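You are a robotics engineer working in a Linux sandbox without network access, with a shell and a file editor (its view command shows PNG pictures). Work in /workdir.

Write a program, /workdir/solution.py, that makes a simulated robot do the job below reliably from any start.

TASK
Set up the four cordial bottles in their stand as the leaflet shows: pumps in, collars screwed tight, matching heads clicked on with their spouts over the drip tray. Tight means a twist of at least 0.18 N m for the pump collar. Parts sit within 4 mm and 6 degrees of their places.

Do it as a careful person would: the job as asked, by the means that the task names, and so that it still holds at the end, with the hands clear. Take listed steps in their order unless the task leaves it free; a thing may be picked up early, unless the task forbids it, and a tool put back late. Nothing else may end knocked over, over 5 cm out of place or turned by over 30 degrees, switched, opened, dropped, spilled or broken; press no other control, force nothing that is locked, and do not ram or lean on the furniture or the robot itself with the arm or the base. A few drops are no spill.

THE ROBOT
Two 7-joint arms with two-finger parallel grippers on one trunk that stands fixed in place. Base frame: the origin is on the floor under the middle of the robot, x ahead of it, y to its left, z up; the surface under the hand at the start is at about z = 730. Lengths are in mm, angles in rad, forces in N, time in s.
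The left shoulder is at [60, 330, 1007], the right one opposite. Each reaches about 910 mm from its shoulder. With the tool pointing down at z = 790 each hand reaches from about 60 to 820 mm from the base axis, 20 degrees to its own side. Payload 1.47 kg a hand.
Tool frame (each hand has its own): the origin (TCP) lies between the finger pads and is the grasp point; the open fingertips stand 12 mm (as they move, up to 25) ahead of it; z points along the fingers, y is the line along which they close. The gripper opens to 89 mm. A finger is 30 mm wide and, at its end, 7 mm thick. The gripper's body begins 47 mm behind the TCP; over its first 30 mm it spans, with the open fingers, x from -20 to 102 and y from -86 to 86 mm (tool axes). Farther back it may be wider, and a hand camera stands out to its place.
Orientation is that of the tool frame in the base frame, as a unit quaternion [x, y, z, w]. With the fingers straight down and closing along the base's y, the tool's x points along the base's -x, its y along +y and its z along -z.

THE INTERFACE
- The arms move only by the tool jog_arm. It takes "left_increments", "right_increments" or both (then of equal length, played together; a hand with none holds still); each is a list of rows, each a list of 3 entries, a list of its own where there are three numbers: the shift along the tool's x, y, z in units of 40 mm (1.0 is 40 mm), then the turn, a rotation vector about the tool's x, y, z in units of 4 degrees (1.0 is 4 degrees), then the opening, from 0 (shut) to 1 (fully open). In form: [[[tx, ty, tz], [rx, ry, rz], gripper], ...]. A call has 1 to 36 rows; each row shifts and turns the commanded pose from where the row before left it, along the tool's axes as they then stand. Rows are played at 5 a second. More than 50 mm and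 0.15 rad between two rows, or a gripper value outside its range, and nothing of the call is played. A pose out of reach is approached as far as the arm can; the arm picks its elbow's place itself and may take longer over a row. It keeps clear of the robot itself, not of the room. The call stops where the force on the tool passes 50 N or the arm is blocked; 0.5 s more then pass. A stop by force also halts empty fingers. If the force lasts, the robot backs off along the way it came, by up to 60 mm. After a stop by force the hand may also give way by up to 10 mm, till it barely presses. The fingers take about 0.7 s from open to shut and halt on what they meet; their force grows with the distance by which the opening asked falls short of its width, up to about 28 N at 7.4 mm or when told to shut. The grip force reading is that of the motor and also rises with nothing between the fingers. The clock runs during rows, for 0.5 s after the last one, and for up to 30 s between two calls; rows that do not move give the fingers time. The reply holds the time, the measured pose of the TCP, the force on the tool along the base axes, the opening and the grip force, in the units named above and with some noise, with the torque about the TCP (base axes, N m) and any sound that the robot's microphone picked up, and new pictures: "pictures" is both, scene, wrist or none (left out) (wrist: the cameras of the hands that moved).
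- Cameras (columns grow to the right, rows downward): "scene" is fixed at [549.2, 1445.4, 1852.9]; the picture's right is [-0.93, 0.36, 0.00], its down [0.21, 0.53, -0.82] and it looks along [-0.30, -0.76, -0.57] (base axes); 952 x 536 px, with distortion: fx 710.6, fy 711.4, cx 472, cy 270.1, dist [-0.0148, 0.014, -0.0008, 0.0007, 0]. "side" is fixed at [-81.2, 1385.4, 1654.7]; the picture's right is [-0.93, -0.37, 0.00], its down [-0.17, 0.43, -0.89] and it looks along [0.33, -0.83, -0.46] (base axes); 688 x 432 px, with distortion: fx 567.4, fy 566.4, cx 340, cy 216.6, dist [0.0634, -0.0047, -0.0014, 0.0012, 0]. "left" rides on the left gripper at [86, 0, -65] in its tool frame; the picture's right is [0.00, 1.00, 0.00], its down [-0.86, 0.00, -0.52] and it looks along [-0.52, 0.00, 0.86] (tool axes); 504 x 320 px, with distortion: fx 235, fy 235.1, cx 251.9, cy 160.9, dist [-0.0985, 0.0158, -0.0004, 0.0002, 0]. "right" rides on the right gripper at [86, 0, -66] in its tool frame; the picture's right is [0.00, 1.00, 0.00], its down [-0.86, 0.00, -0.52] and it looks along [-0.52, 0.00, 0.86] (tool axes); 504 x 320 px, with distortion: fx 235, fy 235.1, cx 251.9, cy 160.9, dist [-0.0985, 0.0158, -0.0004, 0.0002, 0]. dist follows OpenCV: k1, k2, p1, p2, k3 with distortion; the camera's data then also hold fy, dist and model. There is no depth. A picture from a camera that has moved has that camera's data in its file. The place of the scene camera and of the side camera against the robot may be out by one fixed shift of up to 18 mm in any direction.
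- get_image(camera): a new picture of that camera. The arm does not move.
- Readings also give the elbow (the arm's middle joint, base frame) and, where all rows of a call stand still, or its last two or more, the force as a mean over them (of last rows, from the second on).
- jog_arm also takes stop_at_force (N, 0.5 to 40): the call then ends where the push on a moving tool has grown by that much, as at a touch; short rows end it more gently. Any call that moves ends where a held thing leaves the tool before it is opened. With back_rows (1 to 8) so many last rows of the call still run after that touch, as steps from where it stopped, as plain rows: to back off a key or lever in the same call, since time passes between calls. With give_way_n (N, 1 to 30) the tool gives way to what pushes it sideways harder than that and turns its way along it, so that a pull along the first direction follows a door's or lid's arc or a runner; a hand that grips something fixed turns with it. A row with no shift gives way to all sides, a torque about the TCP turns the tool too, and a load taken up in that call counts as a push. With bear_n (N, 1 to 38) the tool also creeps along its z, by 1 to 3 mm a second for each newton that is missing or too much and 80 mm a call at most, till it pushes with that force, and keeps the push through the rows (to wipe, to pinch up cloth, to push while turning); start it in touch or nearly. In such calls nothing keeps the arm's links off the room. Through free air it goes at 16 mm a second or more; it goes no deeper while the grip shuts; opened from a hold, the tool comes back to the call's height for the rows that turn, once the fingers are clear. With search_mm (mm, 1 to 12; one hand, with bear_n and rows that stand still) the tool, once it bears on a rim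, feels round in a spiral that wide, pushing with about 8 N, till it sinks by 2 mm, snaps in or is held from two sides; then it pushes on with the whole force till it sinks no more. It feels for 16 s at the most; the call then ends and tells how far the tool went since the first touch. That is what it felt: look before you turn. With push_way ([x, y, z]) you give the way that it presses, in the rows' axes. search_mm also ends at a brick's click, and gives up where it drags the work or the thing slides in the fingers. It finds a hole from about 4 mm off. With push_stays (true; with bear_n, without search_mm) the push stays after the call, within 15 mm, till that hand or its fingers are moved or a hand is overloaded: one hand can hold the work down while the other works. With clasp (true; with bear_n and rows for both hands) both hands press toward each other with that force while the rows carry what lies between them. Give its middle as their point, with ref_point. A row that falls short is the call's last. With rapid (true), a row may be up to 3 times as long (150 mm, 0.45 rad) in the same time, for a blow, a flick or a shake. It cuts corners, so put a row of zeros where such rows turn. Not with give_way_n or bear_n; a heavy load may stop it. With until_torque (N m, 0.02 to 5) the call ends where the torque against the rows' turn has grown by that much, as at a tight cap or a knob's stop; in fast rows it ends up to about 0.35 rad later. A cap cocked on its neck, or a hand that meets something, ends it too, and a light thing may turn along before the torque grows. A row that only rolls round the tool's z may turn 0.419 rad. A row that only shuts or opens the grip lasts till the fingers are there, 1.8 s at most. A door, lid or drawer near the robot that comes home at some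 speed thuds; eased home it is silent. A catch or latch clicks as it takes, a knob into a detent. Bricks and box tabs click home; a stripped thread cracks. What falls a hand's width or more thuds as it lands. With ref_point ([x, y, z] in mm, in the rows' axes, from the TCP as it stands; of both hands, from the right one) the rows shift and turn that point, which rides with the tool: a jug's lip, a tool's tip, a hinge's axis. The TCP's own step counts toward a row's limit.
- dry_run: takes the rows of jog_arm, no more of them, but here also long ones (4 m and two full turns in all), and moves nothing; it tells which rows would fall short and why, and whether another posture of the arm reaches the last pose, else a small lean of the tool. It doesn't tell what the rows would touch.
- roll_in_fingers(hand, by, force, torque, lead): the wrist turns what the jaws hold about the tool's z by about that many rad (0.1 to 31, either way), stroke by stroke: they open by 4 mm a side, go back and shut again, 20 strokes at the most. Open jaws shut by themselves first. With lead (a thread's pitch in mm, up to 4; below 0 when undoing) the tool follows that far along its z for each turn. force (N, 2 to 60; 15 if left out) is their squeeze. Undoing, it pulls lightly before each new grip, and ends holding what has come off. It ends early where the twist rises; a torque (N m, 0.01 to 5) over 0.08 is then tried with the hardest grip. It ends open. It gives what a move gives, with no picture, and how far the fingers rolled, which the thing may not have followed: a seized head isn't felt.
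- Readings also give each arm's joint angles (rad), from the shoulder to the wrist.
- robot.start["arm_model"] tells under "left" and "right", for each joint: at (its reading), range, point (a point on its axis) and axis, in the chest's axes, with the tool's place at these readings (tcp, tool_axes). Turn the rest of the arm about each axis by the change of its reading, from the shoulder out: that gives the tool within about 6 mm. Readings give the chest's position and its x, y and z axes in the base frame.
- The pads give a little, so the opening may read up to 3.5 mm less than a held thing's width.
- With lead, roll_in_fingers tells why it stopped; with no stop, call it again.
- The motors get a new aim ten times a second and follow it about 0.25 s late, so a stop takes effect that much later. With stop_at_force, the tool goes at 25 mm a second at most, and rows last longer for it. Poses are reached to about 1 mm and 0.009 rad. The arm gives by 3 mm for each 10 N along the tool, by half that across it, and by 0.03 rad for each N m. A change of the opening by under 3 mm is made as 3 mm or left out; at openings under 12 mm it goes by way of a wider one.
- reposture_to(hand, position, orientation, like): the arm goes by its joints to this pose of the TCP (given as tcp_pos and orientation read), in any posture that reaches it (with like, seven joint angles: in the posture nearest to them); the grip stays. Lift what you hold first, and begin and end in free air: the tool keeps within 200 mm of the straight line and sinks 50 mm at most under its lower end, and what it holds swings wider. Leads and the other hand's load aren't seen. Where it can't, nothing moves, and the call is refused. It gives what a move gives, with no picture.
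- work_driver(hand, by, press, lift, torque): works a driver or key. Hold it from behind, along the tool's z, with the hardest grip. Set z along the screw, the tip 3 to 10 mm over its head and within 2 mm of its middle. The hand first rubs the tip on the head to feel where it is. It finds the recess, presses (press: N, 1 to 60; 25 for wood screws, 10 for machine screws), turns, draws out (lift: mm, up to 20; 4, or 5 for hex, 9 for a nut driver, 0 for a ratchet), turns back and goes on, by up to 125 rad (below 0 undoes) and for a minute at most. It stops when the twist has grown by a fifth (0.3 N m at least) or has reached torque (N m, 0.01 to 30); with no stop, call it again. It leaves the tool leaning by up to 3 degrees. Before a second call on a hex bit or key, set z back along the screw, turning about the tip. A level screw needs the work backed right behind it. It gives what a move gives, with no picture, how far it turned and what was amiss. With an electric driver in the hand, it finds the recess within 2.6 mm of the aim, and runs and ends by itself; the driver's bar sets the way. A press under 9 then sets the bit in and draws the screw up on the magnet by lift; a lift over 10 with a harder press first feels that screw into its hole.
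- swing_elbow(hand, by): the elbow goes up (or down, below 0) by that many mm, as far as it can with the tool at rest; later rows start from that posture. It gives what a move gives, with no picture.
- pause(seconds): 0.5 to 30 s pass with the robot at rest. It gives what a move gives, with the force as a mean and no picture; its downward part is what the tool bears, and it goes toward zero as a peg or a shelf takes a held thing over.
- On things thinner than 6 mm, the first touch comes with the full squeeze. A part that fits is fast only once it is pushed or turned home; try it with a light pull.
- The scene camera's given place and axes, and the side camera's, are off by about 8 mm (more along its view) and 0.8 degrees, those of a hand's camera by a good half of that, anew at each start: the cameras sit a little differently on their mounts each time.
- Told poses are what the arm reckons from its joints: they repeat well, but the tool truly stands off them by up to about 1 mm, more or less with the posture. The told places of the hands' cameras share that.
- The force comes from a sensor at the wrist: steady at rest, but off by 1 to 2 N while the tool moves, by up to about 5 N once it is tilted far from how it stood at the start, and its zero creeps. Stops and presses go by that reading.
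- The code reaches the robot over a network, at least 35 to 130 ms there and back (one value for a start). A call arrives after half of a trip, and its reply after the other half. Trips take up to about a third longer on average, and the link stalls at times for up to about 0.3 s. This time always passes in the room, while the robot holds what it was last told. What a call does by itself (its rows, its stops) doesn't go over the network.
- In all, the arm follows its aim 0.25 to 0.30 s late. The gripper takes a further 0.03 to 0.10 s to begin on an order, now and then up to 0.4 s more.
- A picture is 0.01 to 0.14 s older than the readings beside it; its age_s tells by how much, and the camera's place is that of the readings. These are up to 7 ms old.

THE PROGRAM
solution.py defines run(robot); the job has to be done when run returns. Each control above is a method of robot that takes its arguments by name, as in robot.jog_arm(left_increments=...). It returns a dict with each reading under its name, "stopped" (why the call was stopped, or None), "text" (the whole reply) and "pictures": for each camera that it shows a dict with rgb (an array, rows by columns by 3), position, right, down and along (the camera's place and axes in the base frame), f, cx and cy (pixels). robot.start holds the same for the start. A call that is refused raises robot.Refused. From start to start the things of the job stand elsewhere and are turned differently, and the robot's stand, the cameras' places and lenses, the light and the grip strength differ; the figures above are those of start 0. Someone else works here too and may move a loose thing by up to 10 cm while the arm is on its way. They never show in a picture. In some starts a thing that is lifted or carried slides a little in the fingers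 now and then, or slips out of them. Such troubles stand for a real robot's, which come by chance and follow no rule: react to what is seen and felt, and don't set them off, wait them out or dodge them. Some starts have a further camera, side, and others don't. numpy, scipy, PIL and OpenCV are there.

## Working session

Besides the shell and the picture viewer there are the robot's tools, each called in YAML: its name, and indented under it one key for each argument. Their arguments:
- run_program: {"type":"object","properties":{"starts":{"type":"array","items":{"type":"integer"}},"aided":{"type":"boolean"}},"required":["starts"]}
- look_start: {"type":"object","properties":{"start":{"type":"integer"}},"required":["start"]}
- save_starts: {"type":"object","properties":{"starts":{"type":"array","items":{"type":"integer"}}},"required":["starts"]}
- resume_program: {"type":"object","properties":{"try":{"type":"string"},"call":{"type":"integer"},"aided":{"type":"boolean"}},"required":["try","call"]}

Start 0 reads:
time: 0.0
left_tcp_pos: [390.8, -23.4, 1098.7]
left_orientation: [0.0, 1.0, 0.0, 0.0]
left_force: [0.0, 0.0, 0.0]
left_ft_torque: [0.0, 0.0, 0.0]
left_gripper_width: 88.7
left_gripper_force: 0.1
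left_joint angles: [0.721, 0.026, 0.099, 1.634, -0.002, 1.482, -2.321]
left_elbow: [102.2, 286.2, 1298.9]
right_tcp_pos: [395.5, -367.0, 1057.5]
right_orientation: [0.001, 1.0, 0.0, 0.0]
right_force: [0.0, 0.0, 0.0]
right_ft_torque: [0.0, 0.0, 0.0]
right_gripper_width: 88.7
right_gripper_force: 0.0
right_joint angles: [-0.991, -0.648, 0.644, 2.22, 0.374, 1.473, 2.653]
right_elbow: [8.0, -193.1, 1266.0]
chest position: [0.1, 0.1, 1006.9]
chest axes: [[1.0, 0.0, 0.0], [0.0, 1.0, 0.0], [0.0, 0.0, 1.0]]
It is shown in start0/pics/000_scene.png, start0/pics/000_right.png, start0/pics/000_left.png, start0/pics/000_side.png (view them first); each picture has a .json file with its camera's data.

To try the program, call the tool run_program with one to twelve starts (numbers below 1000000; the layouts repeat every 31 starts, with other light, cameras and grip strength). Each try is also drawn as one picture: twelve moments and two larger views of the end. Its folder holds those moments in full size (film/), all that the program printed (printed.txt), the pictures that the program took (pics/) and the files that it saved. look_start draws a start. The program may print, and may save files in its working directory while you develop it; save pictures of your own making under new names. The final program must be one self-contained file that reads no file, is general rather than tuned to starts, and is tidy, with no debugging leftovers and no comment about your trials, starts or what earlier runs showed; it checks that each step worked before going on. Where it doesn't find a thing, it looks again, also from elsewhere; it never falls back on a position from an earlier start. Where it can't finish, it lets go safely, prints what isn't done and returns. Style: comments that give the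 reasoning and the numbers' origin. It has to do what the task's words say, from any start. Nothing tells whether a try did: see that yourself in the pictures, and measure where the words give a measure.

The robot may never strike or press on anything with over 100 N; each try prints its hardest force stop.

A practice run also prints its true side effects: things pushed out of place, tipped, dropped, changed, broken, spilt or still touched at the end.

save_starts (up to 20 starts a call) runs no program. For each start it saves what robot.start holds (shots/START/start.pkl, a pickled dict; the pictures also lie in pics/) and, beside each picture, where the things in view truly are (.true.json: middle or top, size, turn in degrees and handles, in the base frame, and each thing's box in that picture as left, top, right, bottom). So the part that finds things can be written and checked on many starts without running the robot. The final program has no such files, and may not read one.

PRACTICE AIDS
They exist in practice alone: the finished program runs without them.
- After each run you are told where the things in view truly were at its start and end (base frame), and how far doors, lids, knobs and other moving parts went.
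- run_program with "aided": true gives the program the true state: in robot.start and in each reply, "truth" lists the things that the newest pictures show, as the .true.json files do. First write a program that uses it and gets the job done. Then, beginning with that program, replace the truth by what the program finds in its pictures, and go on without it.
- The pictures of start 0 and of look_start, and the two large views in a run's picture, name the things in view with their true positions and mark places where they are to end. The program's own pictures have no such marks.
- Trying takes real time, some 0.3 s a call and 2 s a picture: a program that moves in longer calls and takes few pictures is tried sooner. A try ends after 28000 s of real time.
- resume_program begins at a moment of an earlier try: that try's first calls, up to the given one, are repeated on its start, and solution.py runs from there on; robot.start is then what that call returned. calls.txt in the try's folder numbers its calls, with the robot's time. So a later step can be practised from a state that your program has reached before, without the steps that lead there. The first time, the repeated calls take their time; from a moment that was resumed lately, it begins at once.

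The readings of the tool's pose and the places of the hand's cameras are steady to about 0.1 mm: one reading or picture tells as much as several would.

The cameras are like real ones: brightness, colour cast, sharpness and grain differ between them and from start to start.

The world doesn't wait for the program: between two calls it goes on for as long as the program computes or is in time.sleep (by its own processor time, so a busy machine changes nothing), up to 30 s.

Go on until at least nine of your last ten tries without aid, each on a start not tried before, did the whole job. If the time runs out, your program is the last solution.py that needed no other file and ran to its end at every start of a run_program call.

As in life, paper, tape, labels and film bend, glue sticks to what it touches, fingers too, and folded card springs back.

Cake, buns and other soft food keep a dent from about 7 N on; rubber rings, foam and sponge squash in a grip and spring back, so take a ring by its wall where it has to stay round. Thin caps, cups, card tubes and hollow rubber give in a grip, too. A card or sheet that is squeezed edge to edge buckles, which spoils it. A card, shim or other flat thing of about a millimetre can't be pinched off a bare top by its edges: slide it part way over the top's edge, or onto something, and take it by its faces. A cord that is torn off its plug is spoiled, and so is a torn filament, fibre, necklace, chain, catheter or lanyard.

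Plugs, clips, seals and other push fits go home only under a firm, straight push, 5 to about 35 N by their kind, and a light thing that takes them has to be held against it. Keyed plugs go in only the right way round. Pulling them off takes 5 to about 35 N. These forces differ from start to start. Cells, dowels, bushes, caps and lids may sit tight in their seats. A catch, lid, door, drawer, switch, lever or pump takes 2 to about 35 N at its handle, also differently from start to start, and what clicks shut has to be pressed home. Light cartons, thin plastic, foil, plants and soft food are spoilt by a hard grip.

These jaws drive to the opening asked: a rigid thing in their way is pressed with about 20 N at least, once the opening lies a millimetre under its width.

```bash
cd /workdir; ls -laR . | head -60; cat start0/pics/*.json; nproc; free -g
```

```text
.:
total 16
drwxr-xr-x  4 agent agent 4096 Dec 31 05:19 .
drwxr-xr-x 22 root  root  4096 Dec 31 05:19 ..
drwxr-xr-x  2 agent agent 4096 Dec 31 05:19 pics
drwxr-xr-x  3 agent agent 4096 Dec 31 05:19 start0

./pics:
total 8
drwxr-xr-x 2 agent agent 4096 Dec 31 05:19 .
drwxr-xr-x 4 agent agent 4096 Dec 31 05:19 ..

./start0:
total 12
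drwxr-xr-x 3 agent agent 4096 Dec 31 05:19 .
drwxr-xr-x 4 agent agent 4096 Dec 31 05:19 ..
drwxr-xr-x 2 agent agent 4096 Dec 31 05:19 pics

./start0/pics:
total 1548
drwxr-xr-x 2 agent agent   4096 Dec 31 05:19 .
drwxr-xr-x 3 agent agent   4096 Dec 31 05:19 ..
-rw-r--r-- 1 agent agent    273 Jan  1  1970 000_left.json
-rw-r--r-- 1 agent agent 253881 Jan  1  1970 000_left.png
-rw-r--r-- 1 agent agent    271 Jan  1  1970 000_right.json
-rw-r--r-- 1 agent agent 223861 Jan  1  1970 000_right.png
-rw-r--r-- 1 agent agent    274 Jan  1  1970 000_scene.json
-rw-r--r-- 1 agent agent 684922 Jan  1  1970 000_scene.png
-rw-r--r-- 1 agent agent    275 Jan  1  1970 000_side.json
-rw-r--r-- 1 agent agent 391057 Jan  1  1970 000_side.png
{"position": [306.1, -23.6, 1164.3], "right": [-0.0005, 1.0, 0.0014], "down": [0.8555, -0.0003, 0.5178], "along": [0.5178, 0.0015, -0.8555], "f": 235.0, "cx": 251.9, "cy": 160.9, "fy": 235.1, "dist": [-0.0985, 0.0158, -0.0004, 0.0002, 0], "model": "radial", "age_s": 0.044}{"position": [309.6, -367.1, 1124.0], "right": [0.0007, 1.0, 0.0021], "down": [0.8554, -0.0017, 0.518], "along": [0.518, 0.0015, -0.8554], "f": 235.0, "cx": 251.9, "cy": 160.9, "fy": 235.1, "dist": [-0.0985, 0.0158, -0.0004, 0.0002, 0], "model": "radial", "age_s": 0.037}{"position": [549.2, 1445.4, 1852.9], "right": [-0.9325, 0.3613, 0.0], "down": [0.2067, 0.5334, -0.8202], "along": [-0.2963, -0.7648, -0.5721], "f": 710.6, "cx": 472.0, "cy": 270.1, "fy": 711.4, "dist": [-0.0148, 0.014, -0.0008, 0.0007, 0], "model": "radial", "age_s": 0.09}{"position": [-81.2, 1385.4, 1654.7], "right": [-0.9293, -0.3693, 0.0], "down": [-0.1698, 0.4273, -0.888], "along": [0.328, -0.8253, -0.4598], "f": 567.4, "cx": 340.0, "cy": 216.6, "fy": 566.4, "dist": [0.0634, -0.0047, -0.0014, 0.0012, 0], "model":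 "radial", "age_s": 0.061}2
               total        used        free      shared  buff/cache   available
Mem:               3           0           3           0           0           3
Swap:              0           0           0
```

View /workdir/start0/pics/000_scene.png

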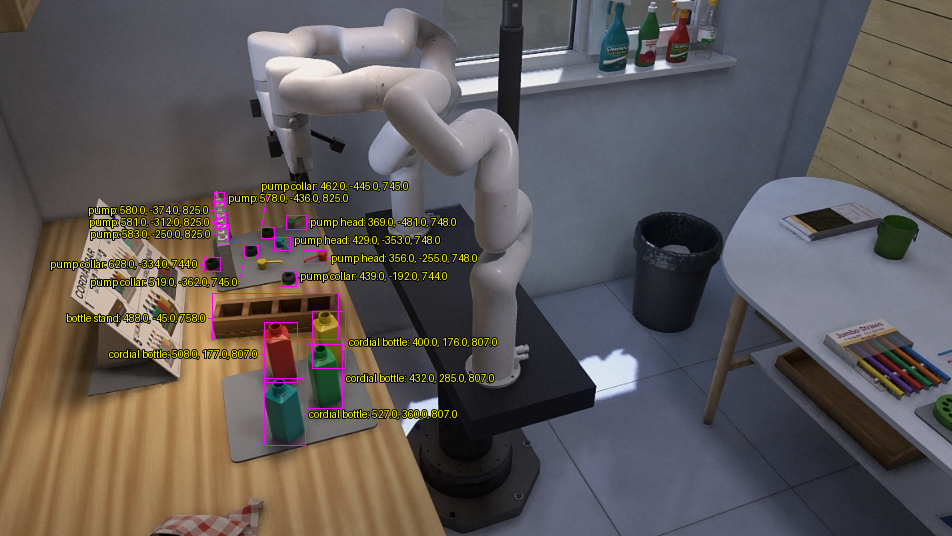

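View /workdir/start0/pics/000_right.png

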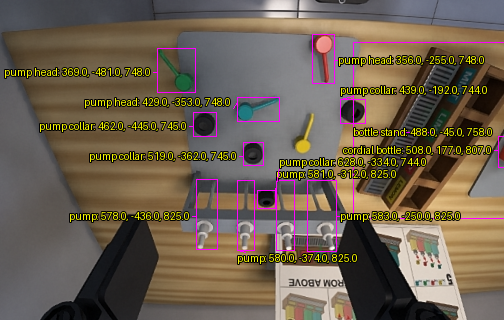

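View /workdir/start0/pics/000_left.png

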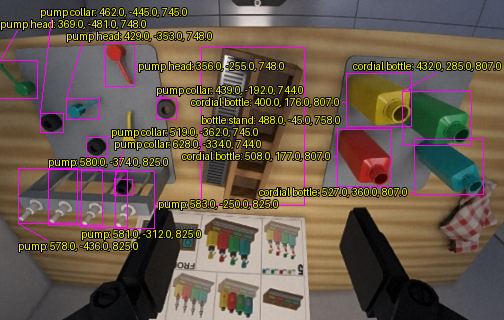

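View /workdir/start0/pics/000_side.png

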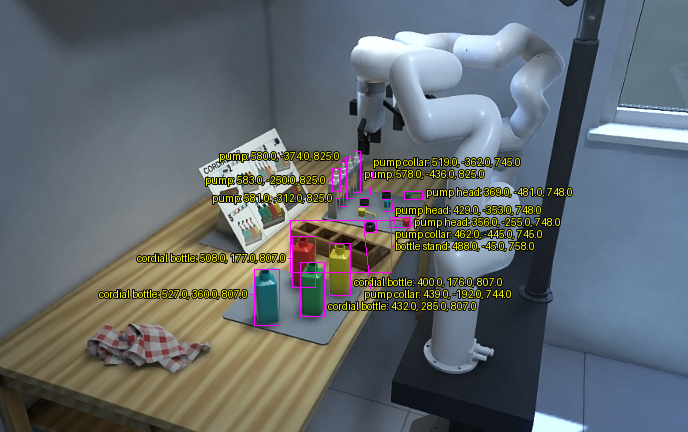

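save_starts:
  starts: [0,1,2,3,4,5,6,7,8,9,10,11,12,13,14,15,16,17,18,19]

```text
shots/0: start.pkl, pics/000_scene.true.json, pics/000_right.true.json, pics/000_left.true.json, pics/000_side.true.json
shots/1: start.pkl, pics/000_scene.true.json, pics/000_right.true.json, pics/000_left.true.json, pics/000_side.true.json
shots/2: start.pkl, pics/000_scene.true.json, pics/000_right.true.json, pics/000_left.true.json, pics/000_side.true.json
shots/3: start.pkl, pics/000_scene.true.json, pics/000_right.true.json, pics/000_left.true.json, pics/000_side.true.json
shots/4: start.pkl, pics/000_scene.true.json, pics/000_right.true.json, pics/000_left.true.json, pics/000_side.true.json
shots/5: start.pkl, pics/000_scene.true.json, pics/000_right.true.json, pics/000_left.true.json, pics/000_side.true.json
shots/6: start.pkl, pics/000_scene.true.json, pics/000_right.true.json, pics/000_left.true.json, pics/000_side.true.json
shots/7: start.pkl, pics/000_scene.true.json, pics/000_right.true.json, pics/000_left.true.json, pics/000_side.true.json
shots/8: start.pkl, pics/000_scene.true.json, pics/000_right.true.json, pics/000_left.true.json, pics/000_side.true.json
shots/9: start.pkl, pics/000_scene.true.json, pics/000_right.true.json, pics/000_left.true.json, pics/000_side.true.json
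shots/10: start.pkl, pics/000_scene.true.json, pics/000_right.true.json, pics/000_left.true.json, pics/000_side.true.json
shots/11: start.pkl, pics/000_scene.true.json, pics/000_right.true.json, pics/000_left.true.json, pics/000_side.true.json
shots/12: start.pkl, pics/000_scene.true.json, pics/000_right.true.json, pics/000_left.true.json, pics/000_side.true.json
shots/13: start.pkl, pics/000_scene.true.json, pics/000_right.true.json, pics/000_left.true.json, pics/000_side.true.json
shots/14: start.pkl, pics/000_scene.true.json, pics/000_right.true.json, pics/000_left.true.json, pics/000_side.true.json
shots/15: start.pkl, pics/000_scene.true.json, pics/000_right.true.json, pics/000_left.true.json, pics/000_side.true.json
shots/16: start.pkl, pics/000_scene.true.json, pics/000_right.true.json, pics/000_left.true.json, pics/000_side.true.json
shots/17: start.pkl, pics/000_scene.true.json, pics/000_right.true.json, pics/000_left.true.json, pics/000_side.true.json
shots/18: start.pkl, pics/000_scene.true.json, pics/000_right.true.json, pics/000_left.true.json, pics/000_side.true.json
shots/19: start.pkl, pics/000_scene.true.json, pics/000_right.true.json, pics/000_left.true.json, pics/000_side.true.json
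```

save_starts:
  starts: [20,21,22,23,24,25,26,27,28,29,30]

```text
shots/20: start.pkl, pics/000_scene.true.json, pics/000_right.true.json, pics/000_left.true.json, pics/000_side.true.json
shots/21: start.pkl, pics/000_scene.true.json, pics/000_right.true.json, pics/000_left.true.json, pics/000_side.true.json
shots/22: start.pkl, pics/000_scene.true.json, pics/000_right.true.json, pics/000_left.true.json, pics/000_side.true.json
shots/23: start.pkl, pics/000_scene.true.json, pics/000_right.true.json, pics/000_left.true.json, pics/000_side.true.json
shots/24: start.pkl, pics/000_scene.true.json, pics/000_right.true.json, pics/000_left.true.json, pics/000_side.true.json
shots/25: start.pkl, pics/000_scene.true.json, pics/000_right.true.json, pics/000_left.true.json, pics/000_side.true.json
shots/26: start.pkl, pics/000_scene.true.json, pics/000_right.true.json, pics/000_left.true.json, pics/000_side.true.json
shots/27: start.pkl, pics/000_scene.true.json, pics/000_right.true.json, pics/000_left.true.json, pics/000_side.true.json
shots/28: start.pkl, pics/000_scene.true.json, pics/000_right.true.json, pics/000_left.true.json, pics/000_side.true.json
shots/29: start.pkl, pics/000_scene.true.json, pics/000_right.true.json, pics/000_left.true.json, pics/000_side.true.json
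shots/30: start.pkl, pics/000_scene.true.json, pics/000_right.true.json, pics/000_left.true.json, pics/000_side.true.json
```

```bash
cd /workdir; ls shots/0/pics; cat shots/0/pics/000_scene.true.json; echo; python3 -c "
import pickle
d=pickle.load(open('shots/0/start.pkl','rb'))
for k,v in d.items():
    if k=='pictures':
        for c,p in v.items(): print(c,{a:(b if a!='rgb' else b.shape) for a,b in p.items()})
    else: print(k,':',v)
"; python3 -V; python3 -c "import cv2,scipy,numpy;print(cv2.__version__,scipy.__version__,numpy.__version__)"; pip list 2>/dev/null
```

```text
000_left.json
000_left.png
000_left.true.json
000_right.json
000_right.png
000_right.true.json
000_scene.json
000_scene.png
000_scene.true.json
000_side.json
000_side.png
000_side.true.json
{"time_s": 0.0, "things": [{"name": "bottle stand", "centre": [488.0, -45.0, 758.0], "size": [290.0, 135.0, 56.0], "yaw": -13.0, "tilt": 0, "foot_top_z": [730.0, 786.0], "box": [212, 293, 338, 339]}, {"name": "cordial bottle", "centre": [527.0, 360.0, 807.0], "size": [52.0, 52.0, 142.0], "yaw": -141.0, "tilt": 0, "foot_top_z": [736.0, 878.0], "box": [264, 378, 305, 445]}, {"name": "pump", "centre": [583.0, -250.0, 825.0], "size": [26.0, 26.0, 162.0], "yaw": -92.0, "tilt": 0, "foot_top_z": [744.0, 906.0], "box": [217, 224, 228, 241]}, {"name": "cordial bottle", "centre": [432.0, 285.0, 807.0], "size": [52.0, 52.0, 142.0], "yaw": -170.0, "tilt": 0, "foot_top_z": [736.0, 878.0], "box": [307, 344, 342, 408]}, {"name": "pump", "centre": [581.0, -312.0, 825.0], "size": [26.0, 26.0, 162.0], "yaw": -92.0, "tilt": 0, "foot_top_z": [744.0, 906.0], "box": [216, 213, 226, 228]}, {"name": "cordial bottle", "centre": [508.0, 177.0, 807.0], "size": [52.0, 52.0, 142.0], "yaw": 94.0, "tilt": 0, "foot_top_z": [736.0, 878.0],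 "box": [264, 322, 297, 382]}, {"name": "pump", "centre": [580.0, -374.0, 825.0], "size": [26.0, 26.0, 162.0], "yaw": -92.0, "tilt": 0, "foot_top_z": [744.0, 906.0], "box": [215, 202, 225, 218]}, {"name": "cordial bottle", "centre": [400.0, 176.0, 807.0], "size": [52.0, 52.0, 142.0], "yaw": -80.0, "tilt": 0, "foot_top_z": [736.0, 878.0], "box": [312, 311, 345, 368]}, {"name": "pump", "centre": [578.0, -436.0, 825.0], "size": [26.0, 26.0, 162.0], "yaw": -92.0, "tilt": 0, "foot_top_z": [744.0, 906.0], "box": [214, 192, 224, 207]}, {"name": "pump collar", "centre": [628.0, -334.0, 744.0], "size": [36.0, 36.0, 19.0], "yaw": 82.0, "tilt": 15, "foot_top_z": [730.0, 758.0], "box": [204, 257, 220, 271]}, {"name": "pump head", "centre": [429.0, -353.0, 748.0], "size": [26.0, 71.0, 25.0], "yaw": -159.0, "tilt": 0, "foot_top_z": [736.0, 761.0], "box": [274, 237, 290, 250]}, {"name": "pump collar", "centre": [519.0, -362.0, 745.0], "size": [36.0, 36.0, 19.0], "yaw": -86.0, "tilt": 0, "foot_top_z": [736.0, 755.0], "box": [244, 245, 258, 257]}, {"name": "pump head", "centre": [369.0, -481.0, 748.0], "size": [26.0, 71.0, 25.0], "yaw": -56.0, "tilt": 0, "foot_top_z": [736.0, 761.0], "box": [286, 215, 306, 229]}, {"name": "pump collar", "centre": [439.0, -192.0, 744.0], "size": [36.0, 36.0, 19.0], "yaw": 173.0, "tilt": 15, "foot_top_z": [730.0, 758.0], "box": [281, 271, 296, 286]}, {"name": "pump head", "centre": [356.0, -255.0, 748.0], "size": [26.0, 71.0, 25.0], "yaw": 105.0, "tilt": 0, "foot_top_z": [736.0, 761.0], "box": [303, 250, 327, 263]}, {"name": "pump collar", "centre": [462.0, -445.0, 745.0], "size": [36.0, 36.0, 19.0], "yaw": -17.0, "tilt": 0, "foot_top_z": [736.0, 755.0], "box": [261, 227, 274, 238]}]}
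stopped : None
text : time: 0.0
left_tcp_pos: [390.8, -23.4, 1098.7]
left_orientation: [0.0, 1.0, 0.0, 0.0]
left_force: [0.0, 0.0, 0.0]
left_ft_torque: [0.0, 0.0, 0.0]
left_gripper_width: 88.7
left_gripper_force: 0.1
left_joint angles: [0.721, 0.026, 0.099, 1.634, -0.002, 1.482, -2.321]
left_elbow: [102.2, 286.2, 1298.9]
right_tcp_pos: [395.5, -367.0, 1057.5]
right_orientation: [0.001, 1.0, 0.0, 0.0]
right_force: [0.0, 0.0, 0.0]
right_ft_torque: [0.0, 0.0, 0.0]
right_gripper_width: 88.7
right_gripper_force: 0.0
right_joint angles: [-0.991, -0.648, 0.644, 2.22, 0.374, 1.473, 2.653]
right_elbow: [8.0, -193.1, 1266.0]
chest position: [0.1, 0.1, 1006.9]
chest axes: [[1.0, 0.0, 0.0], [0.0, 1.0, 0.0], [0.0, 0.0, 1.0]]
time : 0.0
left_tcp_pos : [390.8, -23.4, 1098.7]
left_orientation : [0.0, 1.0, 0.0, 0.0]
left_force : [0.0, 0.0, 0.0]
left_ft_torque : [0.0, 0.0, 0.0]
left_gripper_width : 88.7
left_gripper_force : 0.1
left_joint angles : [0.721, 0.026, 0.099, 1.634, -0.002, 1.482, -2.321]
left_elbow : [102.2, 286.2, 1298.9]
right_tcp_pos : [395.5, -367.0, 1057.5]
right_orientation : [0.001, 1.0, 0.0, 0.0]
right_force : [0.0, 0.0, 0.0]
right_ft_torque : [0.0, 0.0, 0.0]
right_gripper_width : 88.7
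right_gripper_force : 0.0
right_joint angles : [-0.991, -0.648, 0.644, 2.22, 0.374, 1.473, 2.653]
right_elbow : [8.0, -193.1, 1266.0]
chest position : [0.1, 0.1, 1006.9]
chest axes : [[1.0, 0.0, 0.0], [0.0, 1.0, 0.0], [0.0, 0.0, 1.0]]
scene {'position': array([ 549.2, 1445.4, 1852.9]), 'right': array([-0.9325,  0.3613,  0.    ]), 'down': array([ 0.2067,  0.5334, -0.8202]), 'along': array([-0.2963, -0.7648, -0.5721]), 'f': 710.6, 'cx': 472.0, 'cy': 270.1, 'fy': 711.4, 'dist': array([-0.0148,  0.014 , -0.0008,  0.0007,  0.    ]), 'model': 'radial', 'age_s': 0.09, 'rgb': (536, 952, 3)}
right {'position': array([ 309.6, -367.1, 1124. ]), 'right': array([7.0e-04, 1.0e+00, 2.1e-03]), 'down': array([ 0.8554, -0.0017,  0.518 ]), 'along': array([ 0.518 ,  0.0015, -0.8554]), 'f': 235.0, 'cx': 251.9, 'cy': 160.9, 'fy': 235.1, 'dist': array([-0.0985,  0.0158, -0.0004,  0.0002,  0.    ]), 'model': 'radial', 'age_s': 0.037, 'rgb': (320, 504, 3)}
left {'position': array([ 306.1,  -23.6, 1164.3]), 'right': array([-5.0e-04,  1.0e+00,  1.4e-03]), 'down': array([ 8.555e-01, -3.000e-04,  5.178e-01]), 'along': array([ 0.5178,  0.0015, -0.8555]), 'f': 235.0, 'cx': 251.9, 'cy': 160.9, 'fy': 235.1, 'dist': array([-0.0985,  0.0158, -0.0004,  0.0002,  0.    ]), 'model': 'radial', 'age_s': 0.044, 'rgb': (320, 504, 3)}
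side {'position': array([ -81.2, 1385.4, 1654.7]), 'right': array([-0.9293, -0.3693,  0.    ]), 'down': array([-0.1698,  0.4273, -0.888 ]), 'along': array([ 0.328 , -0.8253, -0.4598]), 'f': 567.4, 'cx': 340.0, 'cy': 216.6, 'fy': 566.4, 'dist': array([ 0.0634, -0.0047, -0.0014,  0.0012,  0.    ]), 'model': 'radial', 'age_s': 0.061, 'rgb': (432, 688, 3)}
arm_model : {'left': {'at': [0.7203, 0.02653, 0.09983, 1.63293, -0.00227, 1.48231, -2.32111], 'range': [[-3.05433, 3.05433], [-2.02458, 2.05949], [-3.05433, 3.05433], [-0.05236, 3.15905], [-3.05433, 3.05433], [-1.65806, 3.10669], [-3.05433, 3.05433]], 'point': [[60.0, 330.0, 0.0], [60.0, 330.0, 0.0], [65.8, 324.9, 292.9], [101.6, 286.5, 291.5], [339.1, 32.1, 338.4], [339.1, 32.1, 338.4], [390.9, -23.5, 241.4]], 'axis': [[0.0, 0.0, -1.0], [0.6597, 0.7516, 0.0], [-0.0199, 0.0175, -0.9997], [0.7313, 0.6821, -0.0026], [-0.6792, 0.7286, 0.0884], [0.7314, 0.6819, -0.0003], [0.0002, 0.0003, 1.0]], 'slides': [False, False, False, False, False, False, False], 'tcp': [390.8, -23.6, 91.6], 'tool_axes': [[-1.0, -0.0001, 0.0002], [-0.0001, 1.0, -0.0003], [-0.0002, -0.0003, -1.0]]}, 'right': {'at': [-0.99047, -0.64752, 0.64403, 2.22023, 0.37315, 1.47306, 2.65342], 'range': [[-3.05433, 3.05433], [-2.02458, 2.05949], [-3.05433, 3.05433], [-0.05236, 3.15905], [-3.05433, 3.05433], [-1.65806, 3.10669], [-3.05433, 3.05433]], 'point': [[60.0, -330.0, 0.0], [60.0, -330.0, 0.0], [-36.9, -182.2, 233.7], [7.8, -192.9, 259.0], [328.2, -331.5, 297.3], [328.2, -331.5, 297.3], [395.3, -367.1, 200.2]], 'axis': [[0.0, 0.0, 1.0], [0.8363, 0.5482, 0.0], [-0.3307, 0.5045, 0.7976], [0.4062, 0.8389, -0.3622], [0.8784, -0.4677, -0.0981], [0.47, 0.8827, 0.0007], [-0.0001, 0.0008, -1.0]], 'slides': [False, False, False, False, False, False, False], 'tcp': [395.3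, -367.0, 50.4], 'tool_axes': [[-1.0, 0.0012, 0.0001], [0.0012, 1.0, 0.0008], [-0.0001, 0.0008, -1.0]]}}
Python 3.13.15
4.12.0 1.16.1 2.3.5
```

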